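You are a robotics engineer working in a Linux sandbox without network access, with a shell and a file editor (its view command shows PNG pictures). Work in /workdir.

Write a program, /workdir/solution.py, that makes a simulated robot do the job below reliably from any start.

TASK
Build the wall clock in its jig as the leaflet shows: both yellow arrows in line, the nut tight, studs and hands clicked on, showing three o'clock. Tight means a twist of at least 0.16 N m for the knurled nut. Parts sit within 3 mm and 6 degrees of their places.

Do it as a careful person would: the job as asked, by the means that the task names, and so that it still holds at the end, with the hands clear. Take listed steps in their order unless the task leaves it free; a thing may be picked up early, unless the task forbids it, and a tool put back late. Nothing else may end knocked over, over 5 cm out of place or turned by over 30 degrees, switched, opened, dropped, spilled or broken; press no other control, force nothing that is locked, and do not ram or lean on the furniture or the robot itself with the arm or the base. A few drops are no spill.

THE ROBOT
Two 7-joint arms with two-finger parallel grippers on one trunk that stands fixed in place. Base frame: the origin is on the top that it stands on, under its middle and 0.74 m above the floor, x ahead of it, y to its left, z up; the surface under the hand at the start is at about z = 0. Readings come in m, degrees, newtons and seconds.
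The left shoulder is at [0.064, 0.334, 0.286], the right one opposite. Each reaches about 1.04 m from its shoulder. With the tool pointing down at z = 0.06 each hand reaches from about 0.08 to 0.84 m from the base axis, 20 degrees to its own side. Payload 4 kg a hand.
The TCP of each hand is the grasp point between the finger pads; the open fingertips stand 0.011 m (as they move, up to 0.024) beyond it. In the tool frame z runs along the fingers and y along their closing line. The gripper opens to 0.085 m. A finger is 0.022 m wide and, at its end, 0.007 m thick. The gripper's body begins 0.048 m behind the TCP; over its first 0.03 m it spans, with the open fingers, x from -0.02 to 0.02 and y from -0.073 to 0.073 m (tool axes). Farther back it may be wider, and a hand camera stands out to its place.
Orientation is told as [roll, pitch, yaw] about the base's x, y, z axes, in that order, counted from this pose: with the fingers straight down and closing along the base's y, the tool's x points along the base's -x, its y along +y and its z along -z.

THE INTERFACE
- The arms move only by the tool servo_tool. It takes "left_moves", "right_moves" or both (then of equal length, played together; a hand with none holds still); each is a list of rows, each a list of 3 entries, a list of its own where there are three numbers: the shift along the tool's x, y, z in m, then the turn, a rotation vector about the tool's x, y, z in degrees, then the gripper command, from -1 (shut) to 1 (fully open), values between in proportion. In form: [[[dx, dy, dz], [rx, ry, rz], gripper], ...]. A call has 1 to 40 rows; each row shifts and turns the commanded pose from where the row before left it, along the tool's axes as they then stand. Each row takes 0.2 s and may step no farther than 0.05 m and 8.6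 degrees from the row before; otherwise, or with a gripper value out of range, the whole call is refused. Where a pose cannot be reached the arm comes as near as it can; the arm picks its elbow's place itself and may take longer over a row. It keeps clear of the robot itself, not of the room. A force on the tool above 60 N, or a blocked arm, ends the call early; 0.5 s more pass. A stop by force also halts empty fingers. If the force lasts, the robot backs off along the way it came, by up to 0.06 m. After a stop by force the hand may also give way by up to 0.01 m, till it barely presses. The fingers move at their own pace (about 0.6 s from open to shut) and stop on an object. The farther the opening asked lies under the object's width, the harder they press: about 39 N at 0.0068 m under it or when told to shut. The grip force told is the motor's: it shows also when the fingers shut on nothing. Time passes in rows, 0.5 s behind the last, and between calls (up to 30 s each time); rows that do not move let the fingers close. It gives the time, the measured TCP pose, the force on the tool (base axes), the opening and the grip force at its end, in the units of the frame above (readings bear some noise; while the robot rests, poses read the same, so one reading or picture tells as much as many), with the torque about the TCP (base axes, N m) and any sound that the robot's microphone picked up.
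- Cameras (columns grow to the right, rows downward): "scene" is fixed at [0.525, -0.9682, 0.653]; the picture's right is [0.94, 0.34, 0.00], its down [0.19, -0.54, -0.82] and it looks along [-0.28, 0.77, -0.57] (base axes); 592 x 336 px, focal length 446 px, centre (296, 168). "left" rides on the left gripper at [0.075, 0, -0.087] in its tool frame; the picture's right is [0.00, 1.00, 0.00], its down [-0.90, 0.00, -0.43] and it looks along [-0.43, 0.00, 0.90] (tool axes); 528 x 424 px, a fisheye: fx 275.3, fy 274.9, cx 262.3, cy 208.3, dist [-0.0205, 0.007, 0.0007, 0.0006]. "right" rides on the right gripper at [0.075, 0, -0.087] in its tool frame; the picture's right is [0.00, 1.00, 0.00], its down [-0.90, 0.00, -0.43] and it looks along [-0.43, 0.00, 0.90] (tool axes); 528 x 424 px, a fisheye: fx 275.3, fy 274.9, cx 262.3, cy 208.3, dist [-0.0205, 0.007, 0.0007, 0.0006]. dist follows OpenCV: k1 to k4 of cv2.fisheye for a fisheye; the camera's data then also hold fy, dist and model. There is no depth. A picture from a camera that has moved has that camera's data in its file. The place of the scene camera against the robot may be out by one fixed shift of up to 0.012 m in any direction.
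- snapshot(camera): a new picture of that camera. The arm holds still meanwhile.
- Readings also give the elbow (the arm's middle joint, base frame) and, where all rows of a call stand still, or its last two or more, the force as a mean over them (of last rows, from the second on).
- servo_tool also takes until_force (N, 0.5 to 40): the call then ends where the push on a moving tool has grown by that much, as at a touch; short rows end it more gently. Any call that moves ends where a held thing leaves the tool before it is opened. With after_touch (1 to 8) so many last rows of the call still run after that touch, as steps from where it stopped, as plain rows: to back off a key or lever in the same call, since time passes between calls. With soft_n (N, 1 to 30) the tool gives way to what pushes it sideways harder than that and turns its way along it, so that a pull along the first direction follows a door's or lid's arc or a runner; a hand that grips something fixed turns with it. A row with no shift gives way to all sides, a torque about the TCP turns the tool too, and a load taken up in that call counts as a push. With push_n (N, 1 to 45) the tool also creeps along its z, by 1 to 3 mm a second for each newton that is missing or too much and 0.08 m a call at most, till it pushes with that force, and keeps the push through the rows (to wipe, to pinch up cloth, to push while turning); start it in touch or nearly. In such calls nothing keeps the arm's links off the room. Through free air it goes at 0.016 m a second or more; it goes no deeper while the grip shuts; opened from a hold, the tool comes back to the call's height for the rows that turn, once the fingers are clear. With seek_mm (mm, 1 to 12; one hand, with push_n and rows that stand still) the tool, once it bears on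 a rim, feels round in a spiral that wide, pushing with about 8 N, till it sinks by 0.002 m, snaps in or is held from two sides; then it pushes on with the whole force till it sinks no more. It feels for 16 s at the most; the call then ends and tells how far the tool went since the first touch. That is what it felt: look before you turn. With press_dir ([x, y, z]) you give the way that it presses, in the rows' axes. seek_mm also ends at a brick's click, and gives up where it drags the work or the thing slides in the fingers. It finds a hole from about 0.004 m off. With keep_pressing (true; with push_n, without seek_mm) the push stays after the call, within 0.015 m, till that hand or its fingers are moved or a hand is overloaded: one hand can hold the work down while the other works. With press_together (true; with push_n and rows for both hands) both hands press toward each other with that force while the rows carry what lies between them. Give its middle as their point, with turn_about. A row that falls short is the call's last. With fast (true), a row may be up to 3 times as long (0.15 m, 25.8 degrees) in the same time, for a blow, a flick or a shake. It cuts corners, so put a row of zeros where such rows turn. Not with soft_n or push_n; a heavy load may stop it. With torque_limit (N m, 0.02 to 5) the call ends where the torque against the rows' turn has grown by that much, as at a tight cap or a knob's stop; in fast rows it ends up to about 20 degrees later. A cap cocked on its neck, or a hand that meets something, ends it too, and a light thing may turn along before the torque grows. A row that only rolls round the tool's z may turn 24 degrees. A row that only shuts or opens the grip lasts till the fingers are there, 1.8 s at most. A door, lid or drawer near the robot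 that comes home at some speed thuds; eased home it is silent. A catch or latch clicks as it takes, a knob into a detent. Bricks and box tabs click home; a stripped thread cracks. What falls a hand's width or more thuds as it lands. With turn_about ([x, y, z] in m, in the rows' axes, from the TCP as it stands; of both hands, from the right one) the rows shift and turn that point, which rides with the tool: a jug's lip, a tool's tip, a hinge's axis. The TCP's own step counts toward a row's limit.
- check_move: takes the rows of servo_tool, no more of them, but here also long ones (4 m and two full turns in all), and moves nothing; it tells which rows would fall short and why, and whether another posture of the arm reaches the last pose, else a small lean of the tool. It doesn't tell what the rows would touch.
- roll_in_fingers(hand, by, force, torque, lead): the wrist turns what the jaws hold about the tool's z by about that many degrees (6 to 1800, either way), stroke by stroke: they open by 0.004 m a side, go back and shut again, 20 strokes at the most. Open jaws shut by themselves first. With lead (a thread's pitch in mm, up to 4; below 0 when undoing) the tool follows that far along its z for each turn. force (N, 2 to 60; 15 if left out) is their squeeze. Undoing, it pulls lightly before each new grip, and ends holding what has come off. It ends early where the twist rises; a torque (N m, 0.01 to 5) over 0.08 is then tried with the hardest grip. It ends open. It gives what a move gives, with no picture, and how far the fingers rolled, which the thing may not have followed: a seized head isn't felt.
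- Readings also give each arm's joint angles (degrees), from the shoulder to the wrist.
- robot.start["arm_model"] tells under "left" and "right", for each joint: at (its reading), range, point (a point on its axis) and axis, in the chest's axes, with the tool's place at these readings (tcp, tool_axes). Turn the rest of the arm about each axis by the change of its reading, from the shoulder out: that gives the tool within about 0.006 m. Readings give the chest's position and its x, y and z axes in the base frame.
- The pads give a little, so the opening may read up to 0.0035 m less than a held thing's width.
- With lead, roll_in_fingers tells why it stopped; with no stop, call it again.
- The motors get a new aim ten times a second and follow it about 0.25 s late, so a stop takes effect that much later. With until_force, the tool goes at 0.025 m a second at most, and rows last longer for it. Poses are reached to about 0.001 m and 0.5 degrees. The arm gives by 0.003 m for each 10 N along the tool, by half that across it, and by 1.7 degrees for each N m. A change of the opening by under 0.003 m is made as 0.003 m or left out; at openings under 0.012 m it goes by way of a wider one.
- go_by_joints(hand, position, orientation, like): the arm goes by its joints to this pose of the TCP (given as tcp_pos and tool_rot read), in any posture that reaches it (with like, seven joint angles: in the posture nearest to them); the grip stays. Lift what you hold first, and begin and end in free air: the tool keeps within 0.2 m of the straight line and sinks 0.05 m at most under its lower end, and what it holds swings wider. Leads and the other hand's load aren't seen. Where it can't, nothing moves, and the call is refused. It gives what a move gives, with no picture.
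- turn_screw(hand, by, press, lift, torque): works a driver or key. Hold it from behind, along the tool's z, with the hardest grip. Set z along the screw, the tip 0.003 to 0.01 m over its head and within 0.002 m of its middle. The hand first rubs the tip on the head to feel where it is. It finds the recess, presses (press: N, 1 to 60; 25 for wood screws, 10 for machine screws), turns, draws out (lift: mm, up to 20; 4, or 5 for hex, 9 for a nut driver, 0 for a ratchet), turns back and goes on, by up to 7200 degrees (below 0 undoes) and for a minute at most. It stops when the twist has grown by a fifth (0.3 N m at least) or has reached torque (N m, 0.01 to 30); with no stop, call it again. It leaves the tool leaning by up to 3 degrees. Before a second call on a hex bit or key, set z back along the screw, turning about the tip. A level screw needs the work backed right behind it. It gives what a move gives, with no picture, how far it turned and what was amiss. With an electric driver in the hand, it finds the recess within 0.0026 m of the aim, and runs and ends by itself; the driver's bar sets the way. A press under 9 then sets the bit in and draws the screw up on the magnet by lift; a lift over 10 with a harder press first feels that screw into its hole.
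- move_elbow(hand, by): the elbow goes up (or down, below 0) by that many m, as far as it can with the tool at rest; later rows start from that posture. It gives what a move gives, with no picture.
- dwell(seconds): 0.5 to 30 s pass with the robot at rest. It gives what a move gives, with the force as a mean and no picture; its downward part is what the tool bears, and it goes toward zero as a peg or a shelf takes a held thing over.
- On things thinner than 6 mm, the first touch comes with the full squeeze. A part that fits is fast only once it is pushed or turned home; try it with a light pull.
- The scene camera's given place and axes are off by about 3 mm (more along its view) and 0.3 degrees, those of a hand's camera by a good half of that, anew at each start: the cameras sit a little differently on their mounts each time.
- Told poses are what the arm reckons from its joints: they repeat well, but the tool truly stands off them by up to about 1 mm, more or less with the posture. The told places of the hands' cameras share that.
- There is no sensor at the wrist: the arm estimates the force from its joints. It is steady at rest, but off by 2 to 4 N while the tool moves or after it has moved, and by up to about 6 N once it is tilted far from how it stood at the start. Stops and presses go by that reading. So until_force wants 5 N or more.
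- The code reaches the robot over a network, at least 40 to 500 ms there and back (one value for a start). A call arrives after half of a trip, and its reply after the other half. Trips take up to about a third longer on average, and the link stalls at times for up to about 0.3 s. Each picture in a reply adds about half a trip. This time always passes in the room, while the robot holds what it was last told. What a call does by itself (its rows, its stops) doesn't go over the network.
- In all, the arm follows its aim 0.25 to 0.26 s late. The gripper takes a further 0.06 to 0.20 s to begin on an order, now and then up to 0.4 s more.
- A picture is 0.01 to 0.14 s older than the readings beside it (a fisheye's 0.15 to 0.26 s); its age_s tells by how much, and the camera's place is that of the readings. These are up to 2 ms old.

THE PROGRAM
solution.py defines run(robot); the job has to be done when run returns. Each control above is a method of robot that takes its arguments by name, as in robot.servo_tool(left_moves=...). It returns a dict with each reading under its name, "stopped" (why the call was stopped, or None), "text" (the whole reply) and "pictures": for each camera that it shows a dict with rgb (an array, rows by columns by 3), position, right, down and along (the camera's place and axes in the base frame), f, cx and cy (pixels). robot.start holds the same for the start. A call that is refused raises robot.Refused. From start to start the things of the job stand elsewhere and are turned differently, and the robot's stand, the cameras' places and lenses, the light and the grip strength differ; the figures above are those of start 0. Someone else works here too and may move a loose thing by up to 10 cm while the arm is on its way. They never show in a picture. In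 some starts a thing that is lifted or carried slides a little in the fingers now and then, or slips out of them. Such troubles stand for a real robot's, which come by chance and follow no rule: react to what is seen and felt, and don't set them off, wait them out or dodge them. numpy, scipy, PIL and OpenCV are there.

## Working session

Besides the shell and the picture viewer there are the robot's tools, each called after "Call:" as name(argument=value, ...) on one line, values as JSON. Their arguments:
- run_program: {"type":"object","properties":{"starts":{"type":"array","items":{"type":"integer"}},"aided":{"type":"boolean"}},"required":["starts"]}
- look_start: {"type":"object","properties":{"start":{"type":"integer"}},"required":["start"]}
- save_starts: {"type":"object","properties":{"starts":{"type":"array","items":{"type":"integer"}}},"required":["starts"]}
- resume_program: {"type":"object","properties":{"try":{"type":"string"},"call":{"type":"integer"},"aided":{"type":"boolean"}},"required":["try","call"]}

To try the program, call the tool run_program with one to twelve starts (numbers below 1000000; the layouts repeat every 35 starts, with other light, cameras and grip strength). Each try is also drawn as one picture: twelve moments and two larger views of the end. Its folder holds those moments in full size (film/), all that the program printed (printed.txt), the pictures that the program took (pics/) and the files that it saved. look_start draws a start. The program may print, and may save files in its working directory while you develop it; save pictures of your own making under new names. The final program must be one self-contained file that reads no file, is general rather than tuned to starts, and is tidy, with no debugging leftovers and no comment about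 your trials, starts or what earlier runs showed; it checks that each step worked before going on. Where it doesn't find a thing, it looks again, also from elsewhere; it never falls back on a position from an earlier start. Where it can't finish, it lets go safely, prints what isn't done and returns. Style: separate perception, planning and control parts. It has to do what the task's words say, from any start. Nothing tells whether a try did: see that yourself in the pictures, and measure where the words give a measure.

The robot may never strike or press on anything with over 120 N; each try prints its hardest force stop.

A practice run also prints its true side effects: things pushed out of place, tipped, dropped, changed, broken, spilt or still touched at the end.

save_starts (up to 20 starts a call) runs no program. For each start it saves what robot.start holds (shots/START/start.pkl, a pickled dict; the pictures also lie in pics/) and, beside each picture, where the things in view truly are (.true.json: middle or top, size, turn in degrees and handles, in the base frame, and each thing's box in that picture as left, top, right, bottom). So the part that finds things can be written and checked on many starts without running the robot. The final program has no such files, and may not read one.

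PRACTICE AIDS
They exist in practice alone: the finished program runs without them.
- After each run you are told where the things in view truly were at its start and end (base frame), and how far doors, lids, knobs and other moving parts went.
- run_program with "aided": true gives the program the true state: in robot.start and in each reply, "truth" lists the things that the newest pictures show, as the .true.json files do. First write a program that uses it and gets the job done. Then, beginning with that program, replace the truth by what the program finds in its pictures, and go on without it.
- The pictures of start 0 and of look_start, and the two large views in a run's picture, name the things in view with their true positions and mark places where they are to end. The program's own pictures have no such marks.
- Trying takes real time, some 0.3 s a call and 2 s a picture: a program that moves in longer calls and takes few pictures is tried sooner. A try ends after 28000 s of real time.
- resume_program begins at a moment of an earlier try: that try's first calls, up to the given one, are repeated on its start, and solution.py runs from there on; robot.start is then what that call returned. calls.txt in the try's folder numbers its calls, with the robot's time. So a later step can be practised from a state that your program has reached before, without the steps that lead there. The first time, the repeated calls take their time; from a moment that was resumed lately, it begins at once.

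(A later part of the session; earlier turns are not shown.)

```bash
cd /workdir; cat src/85_handling*
```

```text
# ======================================================================================
# Control: handling parts
# ======================================================================================

def heard_snap(reply):
    return "snap" in reply["text"] or "click" in reply["text"]


class Handler:
    """Takes a part with one hand, and sets it down or puts it into the clock."""

    PUSH, OVERTRAVEL = 18.0, 0.018
    PECKS = [(0.0, 0.0), (1.0, 0.0), (-1.0, 0.0), (0.0, 1.0), (0.0, -1.0), (2.0, 0.0), (-2.0, 0.0)]
    PRESS_OPENINGS = {RUBBER_KIND: 0.014, STEEL_KIND: 0.014, NUT_KIND: 0.014, HOUR_KIND: 0.008, MINUTE_KIND: 0.008}
    NUT_TWIST, NUT_PITCH, LEAST_THREAD = 0.25, 1.0, 2.5 * MM
    SHORT_OF_CLICK, HAND_TOLERANCE, HAND_IN_SIGHT = 2 * MM, 4.5, 0.55

    def __init__(self, crew):
        self.crew, self.scene, self.rig = crew, crew.scene, crew.rig
        self.planner = GraspPlanner(crew)

    def carry_out(self, transfer):
        """Takes a part and brings it to its goal. A grasp that fails isn't liked again."""
        self.planner.failed.append(transfer.part.pose @ transfer.grasp.tool)
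        self._pick(transfer)
        if isinstance(transfer.goal, Seat):
            self._put_in(transfer.arm, transfer.goal)
        else:
            self._set_down(transfer.arm, [transfer.goal])
        self.planner.failed.pop()

    def shove(self, part):
        """Moves a part that no hand can take a little way aside; tells whether there was a way to do so."""
        plan = self.planner.stroke(part)
        if plan is None:
            return False
        arm, posture, (start, way, opening, press) = plan
        self.planner.failed.append(start)
        self.scene.failures.append(part.middle)
        arm.set_grip(opening)
        self.crew.go(arm, posture, [start, start.shifted(way)])
        part.measured = False
        arm.feel(start.raised(-3 * press), step=2 * MM)
        if arm.pose.p[2] - start.p[2] < 2.5 * MM:
            arm.move([arm.aim.raised(-press), arm.aim.raised(-press).shifted(way)], 2 * MM, until_force=10.0)
        clear = arm.aim.raised(3 * press).shifted(-unit(way) * 1.5 * MM)
        arm.glide(clear, clear.raised(STAND_OFF))
        return True

    def _pick(self, transfer):
        arm, part, grasp = transfer.arm, transfer.part, transfer.grasp
        tool = part.pose @ grasp.tool
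        arm.set_grip(grasp.opening)
        self.crew.go(arm, transfer.posture, [tool, tool.shifted(transfer.way_out)])
        if not self.scene.confirm(part, self.crew.look(arm)):
            raise Setback(f"the {part.kind.name} isn't where it was")
        tool, part.measured = part.pose @ grasp.tool, False
        arm.glide(backed(tool, STAND_OFF))
        trouble = self._close_on(arm, part, grasp, transfer.goal.tilt is None)
        if trouble:
            self.scene.failures.append(part.middle)
            arm.set_grip(grasp.opening)
            arm.glide(backed(tool, STAND_OFF))
            raise Setback(f"{trouble} the {part.kind.name}")
        arm.load = Load(part.kind, grasp, arm.pose.inverse() @ part.pose)
        self.scene.loose.remove(part)
        arm.glide(arm.aim.shifted(transfer.way_out))

    def _close_on(self, arm, part, grasp, anyhow):
        """Feels its way in to a grasp and shuts the fingers; tells what went wrong, if anything did."""
        tool, pads = part.pose @ grasp.tool, part.pose.apply(grasp.pad_corners())
        grounded = (pads[:, 2] - self.scene.ground(pads)).min() < 1.5 * MM
        arm.feel(tool.raised(1.5 * MM * grounded), 8.0)
        if (tool.p - arm.pose.p) @ tool.axis > (2.5 + 1.5 * grounded) * MM:
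            return "something is in the way at"
        if grounded:
            arm.feel(tool.raised(-3.5 * MM), step=MM)
        arm.set_grip(grasp.grip.clench)
        return None if arm.holds(grasp.grip, anyhow) else "the fingers missed"

    def _let_go(self, arm, grasp):
        """Opens the fingers and draws the hand back."""
        arm.set_grip(grasp.opening)
        arm.load = None
        arm.glide(backed(arm.aim, 0.02), backed(arm.aim, 0.02).raised(0.025))

    def _landings(self, arm, goal):
        """A few ways to a goal with the load; of rests, first those from which it can be taken further."""
        def useful(tool):
            return goal.tilt == TOPPLING or self.planner.can_go_on(Part(arm.load.kind, tool @ arm.load.pose))

        query = self.crew.planner(arm), goal, arm.load.grasp, arm.joints
        preferred = self.planner.landings(*query, useful) if isinstance(goal, Rest) else []
        return itertools.islice(itertools.chain(preferred, self.planner.landings(*query)), 8)

    def _bring(self, arm, goals):
        """Takes the load to above the first goal that can be reached; gives the tool's pose at that goal."""
        for _, posture, tool in (landing for goal in goals for landing in self._landings(arm, goal)):
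            try:
                self.crew.go(arm, posture, [tool])
            except NoWay:
                continue
            if not arm.is_laden:
                raise Setback(f"the {arm.load.kind.name} slipped out of the fingers")
            return tool
        raise Setback(f"the {arm.load.kind.name} can't be put down as it is held")

    def _set_down(self, arm, rests):
        tool, load = self._bring(arm, rests), arm.load
        arm.glide(tool.raised(Rest.hover))
        if not arm.feel(tool.raised(0.009), 10.0, 0.005):
            arm.feel(tool.raised(-0.005), 5.0, MM)
        self.scene.note_dropped(load.kind, arm.pose @ load.pose)
        self.scene.last_stops.append(self.scene.loose[-1].middle)
        self._let_go(arm, load.grasp)

    def _take_aim(self, arm, seat):
        """The tool's pose that puts the load on its seat, by a picture of both."""
        load, view = arm.load, self.crew.look(arm)
        fit = measure_load(view, load)
        if fit.score > 0.8 * load.kind.least_score:
            load.place(fit.pose)
        held = arm.pose @ load.pose
        if self.scene.built and not self.scene.refit_clock(view, [(load.kind.shape, held)]):
            raise Setback("the clock doesn't show in its jig")
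        if not (arm.holds(load.grasp.grip) and seat.suits(load.grasp)):
            raise Setback(f"the {load.kind.name} has slid in the fingers")
        place = find_hole(view, seat.pose, [(load.kind.shape, held)]) if load.kind in STUD_KINDS else seat.pose.p
        target = Pose(place, shortest_turn(held.axis, Z) @ held.R) if load.kind.spins else seat.pose
        return target @ load.pose.inverse()

    def _put_in(self, arm, seat):
        """Puts the load on its seat and notes it as built in."""
        self._bring(arm, [seat])
        drive = self._click_in if seat.kind in STUD_KINDS else self._slip_on if seat.kind in HAND_KINDS else self._lower
        for _ in range(3):
            tool = self._take_aim(arm, seat)
            arm.glide(tool.raised(seat.hover), tool.raised(seat.clearance))
            outcome = drive(arm, seat, tool)
            if outcome is not None:
                break
            arm.glide(tool.raised(seat.hover))
        else:
            raise Setback(f"the {seat.name} doesn't go onto its seat")
        grasp, arm.load = arm.load.grasp, None
        part = Part(seat.kind, arm.pose @ grasp.tool.inverse(), measured=False)
        self.scene.loose.append(part)
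        if seat.kind is NUT_KIND and outcome:
            self._tighten(arm, seat, part)
        else:
            self._let_go(arm, grasp)
            self._check(arm, seat, part, outcome)

    def _lower(self, arm, seat, tool):
        """Lowers the load, trying beside a spot that blocks it. Tells whether it went on smoothly; None if not at all."""
        goal = tool.raised(seat.drop(arm.load.grasp) if seat.kind in WASHER_KINDS else -4 * MM)
        for peck in self.PECKS:
            aside = arm.pose.R @ np.r_[peck, 0.0] * [MM, MM, 0.0]
            if any(peck):
                arm.glide(arm.aim.raised(0.002), tool.shifted(aside).raised(arm.aim.p[2] + 0.002 - tool.p[2]))
            touched = arm.feel(goal.shifted(aside), step=(1 if seat.kind is NUT_KIND else 2) * MM)
            held = arm.holds(arm.load.grasp.grip)
            height = arm.pose.p[2] - tool.p[2]
            if held and seat.kind is NUT_KIND and height < self.LEAST_THREAD:
                arm.glide(tool.raised(seat.hover), step=0.006)
                arm.load.place(NUT_KIND.turned_over(arm.load.pose))
                raise Setback("the nut takes no thread this way up")
            if not held or not touched or height < seat.catch:
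                return held and height < seat.catch
        return None

    def _click_in(self, arm, seat, tool):
        """Pushes a stud home. Tells whether it clicked; None if it didn't find its way in."""
        arm.feel(tool.raised(-self.OVERTRAVEL), self.PUSH, 2 * MM)
        for _ in range(2):
            if heard_snap(self.rig.readings) or not arm.is_laden:
                break
            arm.glide(arm.pose.raised(0.003))
            arm.seek(self.PUSH, 4)
        clicked = heard_snap(self.rig.readings)
        return clicked if clicked or arm.pose.p[2] - tool.p[2] < seat.catch else None

    def _slip_on(self, arm, seat, tool):
        """Sets a hand onto the shaft, where it can still be turned. Tells whether it stayed held; None if it didn't go on."""
        arm.feel(tool.raised(self.SHORT_OF_CLICK), self.PUSH, 2 * MM)
        for seeks in range(3):
            if arm.pose.p[2] - tool.p[2] < seat.catch or not arm.is_laden:
                return arm.is_laden
            if seeks < 2:
                arm.glide(arm.pose.raised(0.003))
                arm.seek(Arm.TOUCH, 3)
        return None

    def _build_in(self, part, pose):
        self.scene.loose.remove(part)
        self.scene.built.append(Part(part.kind, pose))

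    def _sightings(self, arm, seat, part):
        """Fits for a part on its seat: from where the arm stands, then from other sides."""
        view = self.crew.look(arm)
        if self.scene.built:
            self.scene.refit_clock(view, [part.body])
        yield self.scene.find_on_seat(seat.kind, seat.pose, [view])
        for spin in (0.0, 120.0):
            views = self.crew.look_at(seat.pose.p, Finder.FROM_NEAR, 0.1, spin=spin)
            for some in (views, views[:1], views[1:]):
                yield self.scene.find_on_seat(seat.kind, seat.pose, some)

    def _check(self, arm, seat, part, felt_right):
        """Notes a part as built in if touch or sight bear that out; brings it home if it may stand proud."""
        if felt_right and seat.kind in (RUBBER_KIND, *HAND_KINDS):
            part.pose = seat.pose.raised(seat.catch)
            return self.finish(seat, part)
        if felt_right and seat.kind is not MOVEMENT_KIND:
            return self._build_in(part, seat.pose)
        fit = next((fit for fit in self._sightings(arm, seat, part) if fit.score > seat.kind.least_score), None)
        if fit is None:
            raise Setback(f"the {seat.name} doesn't show on its seat")
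        if seat.kind is MOVEMENT_KIND:
            self._build_in(part, Pose.level([*fit.pose.p[:2], seat.pose.p[2]], fit.pose.yaw))
        else:
            part.pose = fit.pose
            self.finish(seat, part)

    def _hover_over(self, place, opening, arms=None, yaw=None):
        """Takes a hand to above a place on the clock, fingers down, with its x along a yaw if given; gives the arm."""
        def moves(arm):
            for side in arm.pose.yaw + SWINGS if yaw is None else (yaw, yaw + 180):
                tool = Pose(place + Z * fingertip(opening), tool_down(side))
                yield [tool.raised(0.04), tool.raised(0.015)]

        arm, posture, move = self.crew.easiest(moves, arms, clearance=0.0)
        arm.set_grip(opening)
        self.crew.go(arm, posture, move[1:])
        self.scene.refit_clock(self.crew.look(arm))
        return arm

    def finish(self, seat, part):
        """Brings home a part that already stands on its seat."""
        part.measured = seat.on_shaft
        if seat.kind is NUT_KIND:
            arm = self._hover_over(part.pose.p, 0.035, [self.crew.right])
            self._straddle_nut(arm)
            return self._tighten(arm, seat, part)
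        if seat.kind in STUD_KINDS and any(self._drive_home(seat, 7 * MM, seat.pose.yaw + spin) for spin in (0, 90)):
            return self._build_in(part, seat.pose)
        if seat.kind in HAND_KINDS and self._turn_home(seat, self._read_hand(seat, part) or 0.0):
            return self._build_in(part, seat.pose)
        arm = self._hover_over(part.pose.p + Z * seat.kind.shape.high[2], self.PRESS_OPENINGS.get(seat.kind, 0.0))
        self._press(arm, seat, part)

    def _drive_home(self, seat, height, yaw, swing=0.0):
        """Grips a part so high over its seat, which sets it straight, turns and pushes it; tells whether it clicked."""
        grip = GRIPS[seat.kind][0]
        arm = self._hover_over(seat.pose.p + Z * height, grip.width + 0.01, yaw=yaw)
        tool = Pose(seat.pose.p + Z * (height + fingertip(grip.width)), tool_down(arm.pose.yaw))
        arm.glide(tool.raised(0.03), tool.raised(0.012))
        arm.feel(tool)
        arm.set_grip(0.0)
        if arm.holds(grip):
            arm.move([arm.aim.turned(turn(Z, swing), arm.aim.p)], 0.01)
            arm.feel(arm.aim.raised(-self.OVERTRAVEL), self.PUSH, 2 * MM)
        clicked = heard_snap(self.rig.readings)
        arm.set_grip(grip.width + 0.01)
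        arm.glide(arm.aim.raised(0.04))
        return clicked

    def _read_hand(self, seat, hand):
        """By how many degrees a hand on the shaft is off its hour; None if it doesn't show from any side."""
        for spin in (0.0, 120.0, 120.0):
            views = self.crew.look_at(seat.pose.apply(X * 0.015), Finder.FROM_NEAR, spin=spin)
            self.scene.refit_clock(views[0], [hand.body] if hand in self.scene.loose else [])
            fit = self.scene.find_hand(seat.kind, seat.pose, views)
            if fit.score > self.HAND_IN_SIGHT:
                hand.pose = fit.pose
                return wrap(fit.pose.yaw - seat.pose.yaw) + wrap(self.scene.base.pose.yaw - self.scene.jig.yaw) / 2
        return None

    def _turn_home(self, seat, error):
        return self._drive_home(seat, 2.5 * MM, seat.pose.yaw + error, -error)

    def set_hand(self, seat):
        """Looks where a hand that was clicked on points, and turns it if need be; tells whether it is right."""
        error = self._read_hand(seat, next(part for part in self.scene.built if part.kind is seat.kind))
        if error is None:
            raise NotFound(f"the {seat.name} doesn't show on the shaft")
        if abs(error) > self.HAND_TOLERANCE:
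            self._turn_home(seat, error)
        return abs(error) <= self.HAND_TOLERANCE

    def _press(self, arm, seat, part):
        """Sets the fingertips on a part from above, and notes it as built in if it is then down on its seat."""
        top = seat.kind.shape.high[2] + fingertip(self.PRESS_OPENINGS.get(seat.kind, 0.0))
        home = Pose(seat.pose.p + Z * top, tool_down(arm.pose.yaw))
        arm.glide(home.raised(0.03), home.raised(max(0.0, part.pose.p[2] - seat.pose.p[2]) + 0.008))
        arm.feel(home.raised(-self.OVERTRAVEL), self.PUSH, 1.5 * MM)
        proud = arm.pose.p[2] - home.p[2]
        arm.glide(home.raised(0.04))
        if abs(proud) > 2.5 * MM:
            part.measured = seat.on_shaft and proud > 0
            raise Setback(f"the {seat.name} isn't felt down on its seat")
        self._build_in(part, seat.pose)

    def _straddle_nut(self, arm):
        """Sets the open fingers on either side of the nut, just above the disc."""
        tip = self.scene.base.pose.p + Z * (DISC_THICKNESS + 1.8) * MM
        tool = Pose(tip + Z * fingertip(GRIPS[NUT_KIND][0].width), tool_down(arm.pose.yaw))
        arm.glide(tool.raised(max(0.0, arm.pose.p[2] - tool.p[2])), tool)

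    def _tighten(self, arm, seat, part):
        """Runs the nut down its thread until the twist rises, and feels whether it is down."""
        part.pose, part.measured = seat.pose.raised(0.006), True
        for _ in range(10):
            if arm.roll(360, self.NUT_TWIST, self.NUT_PITCH):
                break
            self.scene.refit_clock(self.crew.look(arm), [part.body])
            self._straddle_nut(arm)
        else:
            part.measured = False
            raise Setback("the nut doesn't get tight")
        arm.glide(arm.pose.raised(0.03))
        arm.set_grip(self.PRESS_OPENINGS[NUT_KIND])
        self.scene.refit_clock(self.crew.look(arm), [part.body])
        self._press(arm, seat, part)

    def recover(self):
        """Gets the hands clear after a setback, and sets down what they still hold."""
        for arm in self.crew.arms():
            if arm.pose.p[2] < 0.15 and arm.feel(arm.aim.raised(0.03), 15.0, 0.01) and arm.is_laden:
                arm.set_grip(min(FULL_OPENING, arm.opening + 0.004))
                arm.move([arm.aim.raised(0.04)], 0.02)
            if arm.load is None:
                continue
            part = Part(arm.load.kind, arm.pose @ arm.load.pose)
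            if not arm.is_laden:
                arm.set_grip(0.0)
            if arm.is_laden:
                rests = [*ways_to_rest(self.scene, part), Rest(self.scene, part, arm.load.grasp.slant)]
                self._set_down(arm, [rest for rest in rests if rest.lean(arm.load.grasp.tool.R) is not None])
            else:
                self.scene.note_dropped(part.kind, part.pose)
                arm.load = None


class DiscCarrier:
    """Carries the disc between both hands, for it is wider than the fingers open."""

    def __init__(self, crew):
        self.crew, self.scene, self.rig = crew, crew.scene, crew.rig
        self.straddle = None

    def _play(self, paths, **options):
        """Moves both tools along their paths of poses, in step."""
        moves = {f"{arm.hand}_moves": [arm.rows(a, b, 1)[0] for a, b in zip(path, path[1:])]
                 for arm, path in zip(self.straddle.arms, paths)}
        stopped = self.rig.call("servo_tool", **moves, **options)["stopped"]
        for arm, path in zip(self.straddle.arms, paths):
            arm.note_aim(arm.aim @ path[0].inverse() @ path[-1])
        return stopped

    def _reach(self, disc, gap, rows, **options):
        """Sets the hands at a gap from the rim."""
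        return self._play([[arm.aim.toward(tool, share) for share in np.linspace(0, 1, rows + 1)]
                           for arm, tool in zip(self.straddle.arms, self.straddle.tools(disc, gap))], **options)

    def _shift(self, start, goal, step, **options):
        """Moves the held disc from one pose to another; gives where it should now be."""
        leader = self.straddle.arms[0]
        distance, angle = start.gap(goal)
        way = [start.toward(goal, share) for share in np.linspace(0, 1, min(39, int(max(distance / step, angle / 3))) + 2)]
        holds = [start.inverse() @ arm.pose for arm in self.straddle.arms]
        if self._play([[pose @ hold for pose in way] for hold in holds], **options) and not options:
            raise Setback("the disc met something on its way")
        return leader.pose @ holds[0].inverse()

    def _see(self, guess):
        """The disc's pose in the leader's picture, near a guess."""
        view = self.crew.look(self.straddle.arms[0])
        fit = fit_outline(DISC, guess, [view], (3, 3, 3), (2, 2, 2), reaches=(8, 6, 4, 3, 2, 1.5, 1.5))
        if fit.score < DISC_KIND.least_score or fit.pose.tilt > 6:
            raise Setback("the disc isn't where it should be")
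        return fit.pose

    def _approach(self, disc):
        paths = zip(self.straddle.tools(disc.pose, Straddle.BESIDE), self.straddle.tools(disc.pose, Straddle.TIGHT))
        for arm, posture, onward in zip(self.straddle.arms, self.straddle.postures, paths):
            arm.set_grip(Straddle.OPENING)
            self.crew.go(arm, posture, onward, alone=arm is self.straddle.arms[0])
        disc.pose = self._see(disc.pose)

    def _let_go(self):
        """Parts the hands, raises them and parks one."""
        arms = self.straddle.arms
        outward = unit((arms[0].pose.p - arms[1].pose.p) * [1.0, 1.0, 0.0])
        for out, up, rows in ((0.013, 0.0, 6), (0.0, 0.06, 3), (0.02, 0.0, 1)):
            self._play([[arm.pose.shifted((sense * out * outward + up * Z) * share) for share in np.linspace(0, 1, rows + 1)]
                        for arm, sense in zip(arms, (1, -1))])

    def carry(self, disc, seat):
        """Takes the disc over the shaft and down onto the jig's pegs; notes it as built in if it sits right."""
        self.straddle, goal = plan_straddle(self.crew, disc, seat.pose)
        if self.straddle is None:
            raise Setback("the two hands can't get at the disc")
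        leader = self.straddle.arms[0]
        self.scene.refit_clock(self.crew.look_at(goal.p + Z * 0.012, Finder.FROM_NEAR, arms=[leader])[0], [disc.body])
        goal = Pose(seat.pose.p, goal.R)
        disc.measured = False
        try:
            self._approach(disc)
            self._reach(disc.pose.raised(0.022), Straddle.BESIDE, 3)
            if self._reach(disc.pose, Straddle.BESIDE, 8, until_force=8.0):
                raise Setback("something is in the way beside the disc")
            self._reach(disc.pose, Straddle.TIGHT, 10)
            disc.pose = self._see(disc.pose)
            high = goal.raised(Straddle.CARRY - goal.p[2])
            for stop, step in ((disc.pose.raised(high.p[2] - disc.pose.p[2]), 0.008), (high, 0.012),
                               (goal.raised(0.022), 0.006)):
                disc.pose = self._shift(disc.pose, stop, step)
                disc.pose = self._see(disc.pose)
            disc.pose = self._shift(disc.pose, goal.raised(-0.004), 0.002, until_force=6.0)
        finally:
            if apart(leader.pose.p, self.straddle.arms[1].pose.p) < 2 * (Straddle.TOUCH + 0.015):
                self._let_go()
        disc.pose = self._see(disc.pose)
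        if abs(disc.pose.p[2] - seat.pose.p[2]) > 2 * MM or disc.pose.gap(seat.pose)[1] > 3.0:
            raise Setback("the disc doesn't sit right yet")
        self.scene.loose.remove(disc)
        self.scene.built.append(Part(DISC_KIND, Pose.level([*disc.pose.p[:2], DISC_LEVEL * MM], disc.pose.yaw)))
```

```bash
cd /workdir; cat src/40_finding* src/20_models*
```

```text
# ======================================================================================
# Perception: finding things
# ======================================================================================

COMPASS = np.array([direction(angle) for angle in range(0, 360, 45)])


def edge_field(colour, finish, blur):
    """Edges beside a hue as complex numbers of size 0 to 1: up the tint, or with doubled angle for any step."""
    rise_y, rise_x = np.gradient(finish.tint(colour) if finish.tint else colour, axis=(0, 1))
    field = rise_x + 1j * rise_y
    if not finish.tint:
        field = (field ** 2).sum(-1)
        field /= np.sqrt(np.abs(field)) + 1e-9
    size = np.abs(field).astype(np.float32)
    field /= np.sqrt(size ** 2 + (0.7 * cv2.dilate(size, np.ones((7, 7), np.uint8))) ** 2 + 0.04 ** 2) / 1.22
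    if finish.hue:
        field *= cv2.dilate(cv2.blur(finish.hue(colour).astype(np.float32), (2, 2)), np.ones((5, 5), np.uint8))
    return cv2.GaussianBlur(np.dstack([field.real, field.imag]).astype(np.float32), (0, 0), blur)


def edge_template(inward, finish):
    """What the edge field holds on an outline with these inward normals."""
    angles = np.arctan2(inward[:, 1], inward[:, 0]) * (1 if finish.tint else 2)
    return np.c_[np.cos(angles), np.sin(angles)]


def colour_gap(first, second):
    """How different two colours look; a change of hue counts for more than one of shade."""
    shade = (first - second).mean(-1)
    return np.hypot(shade, 3.0 * np.linalg.norm(first - second - shade[..., None], axis=-1))


def correlate(field, offsets, template, low, high):
    """For the cells from low to high: how well an edge field bears out an outline at these offsets from them."""
    cells = np.round(offsets).astype(int)
    first, last = cells.min(0), cells.max(0)
    kernel = np.zeros((*(last - first + 1)[::-1], 2), np.float32)
    np.add.at(kernel, tuple((cells - first).T[::-1]), template / len(cells))
    shift = np.c_[np.eye(2), -(low + first)]
    window = cv2.warpAffine(field, shift, tuple(map(int, high - low + last - first + 1)), flags=cv2.INTER_NEAREST)
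    return cv2.matchTemplate(window, kernel, cv2.TM_CCORR)


class Plan:
    """A picture redrawn as if seen from straight above a level plane."""

    def __init__(self, view, centre, span, screens=()):
        self.view = view
        self.cell = float(np.clip(view.pixel_size(centre) * 1.1, 1 * MM, 2 * MM))
        ticks = np.arange(-span, span, self.cell)
        self.corner = centre - [span, span, 0.0]
        coarse = np.stack(np.meshgrid(centre[0] + ticks[::4], centre[1] + ticks[::4], centre[2:]), -1)[:, :, 0]
        shown = view.shows(coarse.reshape(-1, 3), screens).reshape(coarse.shape[:2]).astype(np.uint8)
        shown = cv2.resize(shown, (len(ticks), len(ticks)), interpolation=cv2.INTER_NEAREST)
        self.shown = cv2.erode(shown, np.ones((5, 5), np.uint8))
        pixels = cv2.warpAffine(view.project(coarse).astype(np.float32), 4 * np.eye(2, 3), self.shown.shape,
                                borderMode=cv2.BORDER_REPLICATE)
        self.colour = np.log(view.sample(pixels) + 0.05)

    def matches(self, shape, middle, rotations, finish=PLAIN, count=1):
        """The best places for a shape's outline from above, with the shape's given point on the plane."""
        field = edge_field(self.colour, finish, 0.8) * self.shown[..., None]
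        best, which = np.full(self.shown.shape, -1.0, np.float32), np.zeros(self.shown.shape, np.uint8)
        for number, rotation in enumerate(rotations):
            points, tangents = shape.outline(Pose(-rotation @ middle, rotation), Z * 50.0)
            keep = (np.abs(tangents[:, 2]) < 0.9) & (np.abs(points[:, 2]) < 0.012)
            score = correlate(field, points[keep, :2] / self.cell, edge_template(np.cross(Z, tangents[keep]), finish),
                              np.zeros(2), np.array(best.shape[::-1]) - 1)
            which[score > best] = number
            best = np.maximum(best, score)
        peaks = np.argwhere((best == cv2.dilate(best, np.ones((9, 9), np.uint8))) & (best > 0.1))
        peaks = sorted(map(tuple, peaks), key=lambda cell: -best[cell])[:count]
        return [Fit(Pose(self.corner + self.cell * np.r_[cell[::-1], 0.0] - rotations[which[cell]] @ middle,
                         rotations[which[cell]]), float(best[cell])) for cell in peaks]


def find_fixture(view, shape, level, screens):
    """The best place for a jig, tray or rack in a picture from high up; level is the height of its top."""
    plan = Plan(view, view.at_height(view.centre - [0, 40], level), 0.42, screens)
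    fits = [fit_outline(shape, match.pose, [view], (5, 5, 0.1), (0.1, 0.1, 4), screens=screens)
            for match in plan.matches(shape, Z * level, yaws(5), count=4)]
    return max((fit for fit in fits if view.shows(fit.pose.apply(shape.points), screens).mean() > 0.8),
               key=lambda fit: fit.score, default=Fit(Pose(), 0.0))


def find_leaflet(view, jig):
    """The best place for the white sheet that leans back behind the jig."""
    guesses = [jig @ Pose([ahead, aside, 0.0], turn(Y, LEAFLET_LEAN))
               for ahead in np.arange(0.14, 0.32, 0.02) for aside in np.arange(-0.18, 0.19, 0.03)]
    fits = [fit_outline(LEAFLET, guess, [view], (15, 20, 0.1), (0.1, 0.1, 3), jig.R, (10, 6, 3, 2), tint=whiteness)
            for guess in guesses]
    return max(fits, key=lambda fit: fit.score * fit.length)


def measure_disc(views, rough, screens=()):
    """The disc near a rough pose, turned to its yellow arrow; the score is nil if no arrow shows."""
    depth = 6 if len(views) > 1 else 0.1
    pose = fit_outline(DISC, rough, views, (8, 8, depth), (0.1, 0.1, 0.1), reaches=(10, 6, 3), screens=screens).pose
    angles = np.arange(0.0, 360.0, 2.0)
    ring = pose.apply([(ARROW_RING * direction(angle) + DISC_THICKNESS * Z) * MM for angle in angles])
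    yellow = np.zeros(len(angles))
    for view in views:
        colour = np.log(view.sample(view.project(ring)) + 0.05)
        tinge = colour[:, :2].min(1) - colour[:, 2]
        yellow = np.maximum(yellow, (tinge - max(0.0, np.median(tinge))) * view.shows(ring, screens))
    yellow = sum(np.roll(yellow, step) for step in range(-2, 3)) / 5
    if yellow.max() < 0.22:
        return Fit(pose, 0.0)
    pose = pose @ Pose.level(np.zeros(3), angles[yellow.argmax()])
    return fit_outline(DISC, pose, views, (3, 3, depth), (0.1, 0.1, 3), screens=screens)


def find_disc(view, screens):
    """The best place for the disc, on its pedestal or on the table, in a picture from high up."""
    top = Z * DISC_THICKNESS * MM
    plans = [Plan(view, view.at_height(view.centre - [0, 40], level + top[2]), 0.42, screens)
             for level in (PEDESTAL.high[2], 0.0)]
    fits = [measure_disc([view], match.pose, screens)
            for plan in plans for match in plan.matches(DISC, top, [np.eye(3)], count=2)]
    return max(fits, key=lambda fit: fit.score, default=Fit(Pose(), 0.0))


def yaws(step, rotation=np.eye(3)):
    return [turn(Z, yaw) @ rotation for yaw in np.arange(0.0, 360.0, step)]


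def usual_rests(kind):
    """The ways in which a part most often lies."""
    if kind.two_sided:
        return [np.eye(3), *(yaws(36, turn(Y, 55))[:5] if kind is STEEL_KIND else [])]
    if kind.spins:
        return [np.eye(3), *yaws(30, turn(Y, 90)), *(yaws(45, turn(Y, 45)) if kind is GOLD_KIND else [])]
    return yaws(6) + ([] if kind is MOVEMENT_KIND else yaws(6, turn(X, 90)))


def all_rests(kind, seen):
    """The ways in which a part may lie whose outline from above looks as with the given rotation."""
    if kind.spins:
        tilts = np.arange(0, 91 if kind.two_sided else 181, 15)
        return [rotation for tilt in tilts
                for rotation in yaws(360.0 / max(1, round(20 * np.sin(np.radians(tilt)))), turn(Y, tilt))]
    if kind is MOVEMENT_KIND:
        return [turn(Z, yaw) @ seen for yaw in (-4, 0, 4, 86, 90, 94, 176, 180, 184, 266, 270, 274)]
    return [turn(Z, heading(seen[:, 0]) + back + yaw) @ turn(Y, pitch) @ turn(X, roll)
            for back in (0, 180) for yaw in (-8, -4, 0, 4, 8) for pitch in (-40, -25, -12, 0, 12, 25, 40)
            for roll in (0, 45, -45, 90, -90, 180)]


def steady_variants(kind, pose):
    """The steady poses of a round part whose thickest portion lies where it does in a given pose."""
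    centre = Z * kind.shape.high[2] / 2
    rotations = [turn(Z, heading(pose.axis) + back) @ turn(Y, tilt) for tilt, back in ((0, 0), (90, 0), (90, 180), (180, 0))]
    return [Pose(pose.apply(centre) - rotation @ centre, rotation) for rotation in rotations]


def rolled_variants(kind, pose):
    """The poses of a clock hand that differ by a turn about its blade, which hardly changes its outline."""
    return [pose.turned(turn(pose.R[:, 0], roll), pose.apply(kind.middle))
            for roll in (range(0, 360, 30) if kind in HAND_KINDS else ())]


class CloseLook:
    """Pictures of one place from close by, in which parts are recognised and measured."""

    def __init__(self, views, supports):
        self.views, self.supports = views, supports
        self.field = functools.lru_cache(maxsize=None)(
            lambda view, finish, blur: edge_field(np.log(view.rgb + 0.05), finish, blur))
        self.hue = functools.lru_cache(maxsize=None)(
            lambda view, finish: finish.hue(np.log(view.rgb + 0.05)).astype(np.float32))

    @staticmethod
    def _outline(view, kind, pose):
        """Points on a part's outline, their pixels, and the inward normals there."""
        points, tangents = kind.shape.outline(pose, view.camera.p)
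        pixels = view.project(points)
        return points, pixels, unit(view.project(points + tangents * 1e-5) - pixels)[:, ::-1] * [1.0, -1.0]

    def judge(self, kind, pose, finish=None):
        """How well the pictures bear out a part at a pose (up to 1), and the length of its outline in sight."""
        finish = finish or kind.finish
        findings, total = [], 0
        for view in self.views:
            points, pixels, inward = self._outline(view, kind, pose)
            shown = view.shows(points + unit(view.camera.p - points) * 2 * MM, self.supports)
            total, pixels, inward = total + len(points), pixels[shown], inward[shown]
            if not shown.any():
                return Fit(pose, 0.0)
            inside, outside = pixels + 1.7 * inward, pixels - 2.2 * inward
            agreement = (view.sample(pixels, self.field(view, finish, 0.6)) * edge_template(inward, finish)).sum(1)
            contrast = colour_gap(*(np.log(view.sample(side) + 0.05) for side in (inside, outside)))
            hue = view.sample(inside, self.hue(view, finish)) if finish.hue else np.ones(len(inside))
            findings.append(np.c_[agreement, ramp(contrast, 0.0, 0.3), hue, inward])
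        findings = np.vstack(findings)
        facing = np.maximum(0.0, findings[:, 3:] @ COMPASS[:, :2].T) ** 2
        agreement, _, hue = findings[:, :3].mean(0)
        least_agreement, least_contrast = np.sort(findings[:, :2].T @ facing / (facing.sum(0) + 1.0))[:, :3].mean(1)
        score = ((agreement + least_agreement) / 2 * ramp(least_contrast, 0.3, 0.78) * ramp(hue, 0.2, 0.6)
                 * ramp(len(findings) / total, 0.3, 0.55))
        return Fit(pose, max(0.0, float(score)), len(findings) * kind.shape.spacing / len(self.views))

    def _candidates(self, kind, spot, eye, rotations):
        """Rough poses, the best first, for a part whose middle lies near the line of sight to a spot."""
        sight = shortest_turn(Z, eye - spot)
        across = np.arange(-1.0, 1.01, 0.125) * max(0.008, 0.3 * kind.radius)
        places = spot + np.stack(np.meshgrid(across, across, np.arange(-16, 17) * MM), -1).reshape(-1, 3) @ sight.T
        scores = np.zeros((len(rotations), len(places)), np.float32)
        for view in self.views:
            field, centre = self.field(view, kind.finish, 1.0), view.project(spot)
            cells = np.round(np.clip(view.project(places), centre - 60, centre + 60)).astype(int)
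            low, high = cells.min(0), cells.max(0)
            for row, rotation in zip(scores, rotations):
                _, pixels, inward = self._outline(view, kind, Pose(spot - rotation @ kind.middle, rotation))
                match = correlate(field, pixels - centre, edge_template(inward, kind.finish), low, high)
                row += match[tuple((cells - low).T[::-1])] * len(pixels) ** 0.4
        return [Pose(places[scores[i].argmax()] - rotations[i] @ kind.middle, rotations[i])
                for i in np.argsort(-scores.max(1))]

    def refine(self, kind, pose, finish=None):
        tip = 0.1 if kind.is_steady(pose.R) and not (kind in HAND_KINDS and 45 < pose.tilt < 135) else 8.0
        return fit_outline(kind.shape, pose, self.views, (2, 2, 3), (tip, tip, 12), reaches=(3, 2.5, 2, 1.5, 1.5),
                           screens=self.supports, tint=(finish or kind.finish).tint).pose

    def glimpse(self, kind, pose, view):
        """How well one picture alone bears out a part near a rough pose."""
        single = copy.copy(self)
        single.views = [view]
        return single.judge(kind, single.refine(kind, pose)).score

    def likelihood(self, kind, pose):
        """From 0 to 1; low for a part that would hover, sink into something, topple or stand on its head."""
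        feet = pose.apply(kind.feet)
        for shape, place in self.supports:
            feet = feet[~shape.in_hole(place.local(feet))]
        if not len(feet):
            return 0.0
        gaps = np.min([feet[:, 2]] + [shape.distance(place.local(feet)) for shape, place in self.supports], 0)
        touching = gaps < max(gaps.min(), 0.0) + 1.5 * MM
        overhang = ((feet[touching] - pose.apply(kind.shape.points.mean(0))) @ COMPASS.T).min(0).max()
        propped = np.ptp((feet[:, 2] - gaps)[touching]) > 2.5 * MM
        rests = max(np.exp(-(gaps.min() / (3 * MM)) ** 2), 0.45 if gaps.min() > 0 else 0.1) * (gaps.min() > -4.5 * MM)
        steady = 1.0 if kind.is_steady(pose.R) else 0.88 if propped else 0.55 if pose.tilt > 25 else 0.25
        upside_down = pose.tilt > 125 and not kind.two_sided and kind is not GOLD_KIND
        return rests * steady * (1.0 - 0.4 * ramp(overhang, 1 * MM, 3 * MM)) * (0.8 if upside_down else 1.0)

    def merit(self, kind, fit):
        """How much of the pictures a fit explains, and how likely it is."""
        return fit.score ** 3 * fit.length * self.likelihood(kind, fit.pose)

    def recognise(self, kind, rough, eye):
        """The pose of a part that best explains the pictures near a rough one, which was seen from the eye."""
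        poses = self._candidates(kind, rough.apply(kind.middle), eye, all_rests(kind, rough.R))
        if self.judge(kind, self.refine(kind, poses[0])).score < 0.4 * kind.least_score:
            return Fit(rough, 0.0)
        groups = collections.defaultdict(list)
        for pose in poses:
            steady = kind.is_steady(pose.R)
            group = groups[round(pose.tilt / 45) if steady else None]
            if len(group) < (2 if steady else 4) and all(kind.turn_between(pose, other) > 25 for other in group):
                group.append(pose)
        merit = functools.partial(self.merit, kind)
        best = max((self.judge(kind, self.refine(kind, pose)) for group in groups.values() for pose in group), key=merit)
        variants = steady_variants(kind, best.pose) if kind.spins else rolled_variants(kind, best.pose)
        best = max([best, *(self.judge(kind, self.refine(kind, pose)) for pose in variants)], key=merit)
        return self._right_way_up(kind, best) if kind is WHITE_KIND and abs(best.pose.axis[2]) > 0.99 else best

    def _right_way_up(self, kind, fit):
        """Settles whether a stud stands on its pin or on its head, whose side may look darker than the table."""
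        options = [self.judge(kind, self.refine(kind, pose, finish), finish)
                   for pose in (fit.pose, kind.turned_over(fit.pose))
                   for finish in (kind.finish, Finish(None, kind.finish.hue))]
        return Fit(max(options, key=functools.partial(self.merit, kind)).pose, fit.score, fit.length)


# ======================================================================================
# Models (sizes in mm; every shape has z up and x toward its arrow, hanger or tip)
# ======================================================================================

POCKET_FLOOR, DISC_LEVEL, SHAFT_TOP = 40.0, 52.0, 91.0
MOVEMENT_HEIGHT = 16.0
DISC_RADIUS, DISC_THICKNESS = 90.0, 14.0
HOUR_RING, ARROW_RING = 74.0, 55.0
PEG_RING = [80.1 * direction(angle)[:2] for angle in range(0, 360, 60)]
HOUR_SPOTS = {hour: HOUR_RING * direction(-30.0 * hour) for hour in range(1, 13)}
RACK_SPOTS = [(x, y) for x in (-42, 0, 42) for y in (-63, -21, 21, 63)]
WASHER_PEGS = [(-40, 52), (-40, 0), (-40, -52)]
HAND_PEGS = [(3, 39), (45, 39)]
RAIL_SPOTS = np.array([(x, 2, 18) for x in (24, 14, 34, 4, 44)]) * MM

JIG = Shape([cylinder(90, (0, 5.2), sides=48), box((-51.5, 51.5), (-51.5, 51.5), (6, POCKET_FLOOR)),
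             box((51, 124), (-19.7, 19.7), (0, 38.6)),
             *[box(x, y, (POCKET_FLOOR, 47)) for x, y in [
                 ((-34, -31), (-31, 31)), ((-31, 31), (-34, -31)), ((-31, 31), (31, 34)),
                 ((31, 34), (-31, -14)), ((31, 34), (14, 31))]],
             box((-11, 11), (89, 111), (0, 3)), box((-11, 11), (-111, -89), (0, 3)),
             cylinder(5, (3, 6), (0, 100), sides=12), cylinder(5, (3, 6), (0, -100), sides=12),
             *[cylinder(5.75, (6, 52), spot, sides=16) for spot in PEG_RING]],
            marks=[([(98.9, -13.8), (120.8, 0), (98.9, 13.8)], 39.3, 1),
                   ([(95.3, -18), (123.3, -18), (123.3, 18), (95.3, 18)], 39.1, 1)], spacing=3)
TRAY = Shape([box((-65, 65), (-75, 75), (0, 8)), box((-8, 58), (-2, 6), (8, 18)),
              *[cylinder(8, (8, 18), spot, sides=16) for spot in WASHER_PEGS],
              *[cylinder(4, (18, 24), spot, sides=12) for spot in WASHER_PEGS],
              *[cylinder(5, (8, 18), spot, sides=12) for spot in HAND_PEGS],
              *[cylinder(radius, (18, 24), spot, sides=8) for radius, spot in zip((2.5, 1.2), HAND_PEGS)]], spacing=3)
RACK = Shape([box((-57, 57), (-78, 78), (0, 12))], holes=RACK_SPOTS, spacing=3)
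PEDESTAL = Shape([cylinder(60, (0, 50))], spacing=10)
LEAFLET = Shape([box((0, 1), (-202.5, 202.5), (22, 312))], spacing=8)
LEAFLET_LEAN = 30.0

# Room that the arms keep out of: the table, the leaflet's stand, and all behind it or far beside it.
TABLE = Shape([box((-2000, 2000), (-2000, 2000), (-100, 0))], spacing=5000)
LEAFLET_STAND = Shape([box((-3, 200), (-210, 210), (18, 320))], spacing=5000)
BACK_WALL = Shape([box((222, 900), (-2000, 2000), (0, 2000))], spacing=5000)
SIDE_WALL = Shape([box((-2000, 2000), (745, 1500), (0, 2000))], spacing=5000)
UNSEEN = Shape([box((200, 2000), (-2000, 2000), (0, 300))], spacing=5000)

MOVEMENT = Shape([Prism([(27.8, -26.3), (27.8, 26.3), (26.3, 27.8), (-26.3, 27.8), (-27.8, 26.3), (-27.8, -26.3),
                         (-26.3, -27.8), (26.3, -27.8)], 1.2, 15.2), box((28, 46), (-10, 10), (3, 4.5)),
                  cylinder(5, (MOVEMENT_HEIGHT, 35), sides=16), cylinder(3.1, (35, 43.5), sides=12),
                  cylinder(1.4, (43.5, 51), sides=8)])
SHAFT = Shape(MOVEMENT.solids[2:], spacing=0.7)
DISC = Shape([cylinder(DISC_RADIUS, (0, DISC_THICKNESS), sides=72)], holes=[spot[:2] for spot in HOUR_SPOTS.values()],
             spacing=1.3)
STUD_RING = Shape([cylinder(5.9 if hour % 3 else 8.7, (DISC_THICKNESS, DISC_THICKNESS + 8.8), spot[:2], sides=16)
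                   for hour, spot in HOUR_SPOTS.items()])
HOLE_RING = Shape([cylinder(4.8, (-0.02, 0))], marks=[(circle(3.3, sides=16)[::-1], 0, 1)], spacing=0.7)
RUBBER_WASHER = Shape([cylinder(13, (0, 2))], marks=[(circle(5.5)[::-1], 2, 1)])
STEEL_WASHER = Shape([cylinder(11.4, (0, 1.6))], marks=[(circle(5.3)[::-1], 1.6, 1)])
NUT = Shape([cylinder(11.7, (0, 7))], marks=[(circle(4.8)[::-1], 7, 1)], creases=0.0)


def stud(radius, height, creases, tone=None):
    return Shape([cylinder(radius, (0, height), tone=tone), cylinder(2.9, (-5, 0), tone="one", sides=12),
                  cylinder(1.9, (-6.5, -5), tone="one", sides=8)], spacing=1, creases=creases)


def clock_hand(length, shoulder, half_width):
    blade = [(5, -3.1), (shoulder, -half_width), (length, 0), (shoulder, half_width), (5, 3.1)]
    return Shape([cylinder(7, (0, 7), tone="one"), Prism(blade, 0, 1.5, "one")])


GOLD_STUD = stud(8.7, 8.5, 0.0)
WHITE_STUD = stud(5.9, 9.0, 0.4, "one")
HOUR_HAND = clock_hand(47, 33, 5.6)
MINUTE_HAND = clock_hand(66, 46, 4.1)


def ramp(value, nil, full):
    return np.clip((value - nil) / (full - nil), 0.0, 1.0)


def whiteness(colour):
    return colour.min(-1)


def redness(colour):
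    return 0.4 * (colour[..., 0] - colour[..., 1])


def relative_chroma(colour):
    """How colourful each spot is beside its surroundings, whose light a grey thing throws back."""
    chroma = colour.max(-1) - colour.min(-1)
    return chroma / np.maximum(0.7, cv2.blur(chroma, (41, 41)))


def is_white(colour):
    return ramp(relative_chroma(colour), 0.85, 0.6)


def is_steel(colour):
    return ramp(relative_chroma(colour), 0.96, 0.82)


def is_brass(colour):
    return ramp(colour @ [-1.0, 2.0, -1.0], 0.25, 0.45) * ramp(colour @ [1.0, -1.0, 0.0], -0.2, 0.0)


def is_red(colour):
    return ramp(colour @ [1.0, -1.0, 0.0], 0.55, 0.85) * ramp(colour @ [0.0, 1.0, -1.0], -0.4, -0.1)


class Finish(typing.NamedTuple):
    """How a surface looks. In a picture (log of r, g, b), the tint rises toward it and the hue is 1 on it."""
    tint: typing.Callable = None
    hue: typing.Callable = None


PLAIN, METAL, WHITE = Finish(), Finish(None, is_steel), Finish(whiteness, is_white)
BRASS, RED = Finish(None, is_brass), Finish(redness, is_red)


class Kind:
    """A sort of part; least_score is how well pictures must bear it out."""

    def __init__(self, name, shape, count, finish, least_score, spins=False, two_sided=False):
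        self.name, self.shape, self.count, self.finish, self.least_score = name, shape, count, finish, least_score
        self.spins, self.two_sided = spins, two_sided
        self.middle = (shape.low + np.minimum(shape.high, [1.0, 1.0, MOVEMENT_HEIGHT * MM])) / 2
        self.radius = float(np.linalg.norm(shape.vertices() - self.middle, axis=1).max())
        self.feet = np.vstack([shape.points, shape.points * [0.6, 0.6, 1.0]])

    def is_steady(self, rotation):
        """Whether a part can lie like this without leaning on anything."""
        on_rim_and_pin = self.shape is GOLD_STUD and abs(angle_between(rotation[:, 2], Z) - 45) < 1
        return np.abs(rotation[2]).max() > 0.9999 or abs(rotation[2, 2]) < 0.01 or on_rim_and_pin

    def turned_over(self, pose):
        """The pose in which a round part fills much the same room with its faces swapped."""
        return pose @ Pose(2 * self.middle, turn(X, 180))

    def turn_between(self, pose, other):
        """The angle between two poses, as far as it shows on such a part."""
        angle = angle_between(pose.axis, other.axis) if self.spins else pose.gap(other)[1]
        return min(angle, 180.0 - angle) if self.two_sided else angle


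MOVEMENT_KIND = Kind("movement", MOVEMENT, 1, PLAIN, 0.38)
DISC_KIND = Kind("disc", DISC, 1, PLAIN, 0.55)
RUBBER_KIND = Kind("rubber washer", RUBBER_WASHER, 1, RED, 0.42, spins=True, two_sided=True)
STEEL_KIND = Kind("steel washer", STEEL_WASHER, 1, METAL, 0.41, spins=True, two_sided=True)
NUT_KIND = Kind("knurled nut", NUT, 1, BRASS, 0.33, spins=True, two_sided=True)
GOLD_KIND = Kind("gold stud", GOLD_STUD, 4, BRASS, 0.27, spins=True)
WHITE_KIND = Kind("white stud", WHITE_STUD, 8, WHITE, 0.28, spins=True)
HOUR_KIND = Kind("hour hand", HOUR_HAND, 1, WHITE, 0.44)
MINUTE_KIND = Kind("minute hand", MINUTE_HAND, 1, WHITE, 0.42)
STUD_KINDS, HAND_KINDS, WASHER_KINDS = [GOLD_KIND, WHITE_KIND], [MINUTE_KIND, HOUR_KIND], [RUBBER_KIND, STEEL_KIND]
SMALL_KINDS = [MOVEMENT_KIND, *HAND_KINDS, NUT_KIND, *WASHER_KINDS, *STUD_KINDS]

# The robot's hand, in its tool frame.
DOWN = np.diag([-1.0, 1.0, -1.0])
FULL_OPENING = 0.085
PAD_HALF_WIDTH = 0.011
MOUNT = Pose([0.075, 0, -0.0873], orthonormal(np.array([[0, 1, 0], [-0.903, 0, -0.4297], [-0.4297, 0, 0.903]]).T))
FISHEYE_FIELD = 1.02
CLEAR_EDGE = 0.15


def fingertip(opening):
    """How far the fingertips stand beyond the TCP."""
    return float(np.interp(opening / MM, [0, 12, 20, 30, 45, 60, 72, 85], [23.8, 24.1, 24.0, 23.3, 21.5, 18.8, 15.4, 10.9])) * MM


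def finger_solids(opening, inner=0.0, outer=0.0):
    """Pads, their backs and the knuckles, grown toward each other and sideways by so many mm."""
    gap, tip = opening / 2 / MM, fingertip(opening) / MM
    solids = []
    for side in (-1, 1):
        for half_width, near, far, z in [(11, -inner, 7.2, (tip - 38, tip)), (7, 0, 13.5, (tip - 38, tip - 6)),
                                         (13.5, 0, 22, (tip - 45, tip - 38)), (20, 0, 32, (tip - 62, tip - 45))]:
            across = sorted([side * (gap + near), side * (gap + far + outer)])
            solids.append(box((-half_width - outer, half_width + outer), across, z))
    return solids


def palm_solids(opening, margin=0.0):
    half_span = max(66.0, opening / 2 / MM + 32)
    blocks = [((-20, 20), (-half_span, half_span), (-100, fingertip(opening) / MM - 62)),
              ((-32, 32), (-40, 40), (-100, -70)), ((-42, 42), (-43, 43), (-170, -100)),
              ((40, 102), (-22, 22), (-122, -80)), ((-62, -35), (-28, 28), (-122, -85)),
              ((40, 86), (-46, 46), (-168, -138))]
    return [box(*[(low - margin, high + margin) for low, high in block]) for block in blocks]


def hand_outline(opening):
    """What of the own hand hides things from its camera."""
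    palm = box((-22, 22), (-75, 75), (-100, fingertip(opening) / MM - 62))
    return Shape([*finger_solids(opening, 0.8, 1.0), palm], spacing=50)


def upright(points, radius):
    """A round bar between two points (m), as a shape with its pose."""
    low, high = np.array(points, float)
    length = np.linalg.norm(high - low) / MM
    return Shape([cylinder(radius, (0, length), sides=12)], spacing=500), Pose(low, shortest_turn(Z, high - low))


# What stands on the table as part of the robot's trunk: the mast and the arms' feet.
TRUNK = [(Shape([cylinder(49, (0, 42), sides=16), cylinder(28, (42, 90), sides=8),
                 box((-122, 72), (-32, 32), (88, 127))], spacing=500), Pose()),
         upright([(0.02, 0, 0.11), (-0.1, 0, 0.6)], 24),
         *[(Shape([cylinder(49, (0, 32), sides=12), cylinder(56, (32, 200), sides=12)], spacing=500),
            Pose([0.06, side, 0.0])) for side in (0.33, -0.33)]]
```

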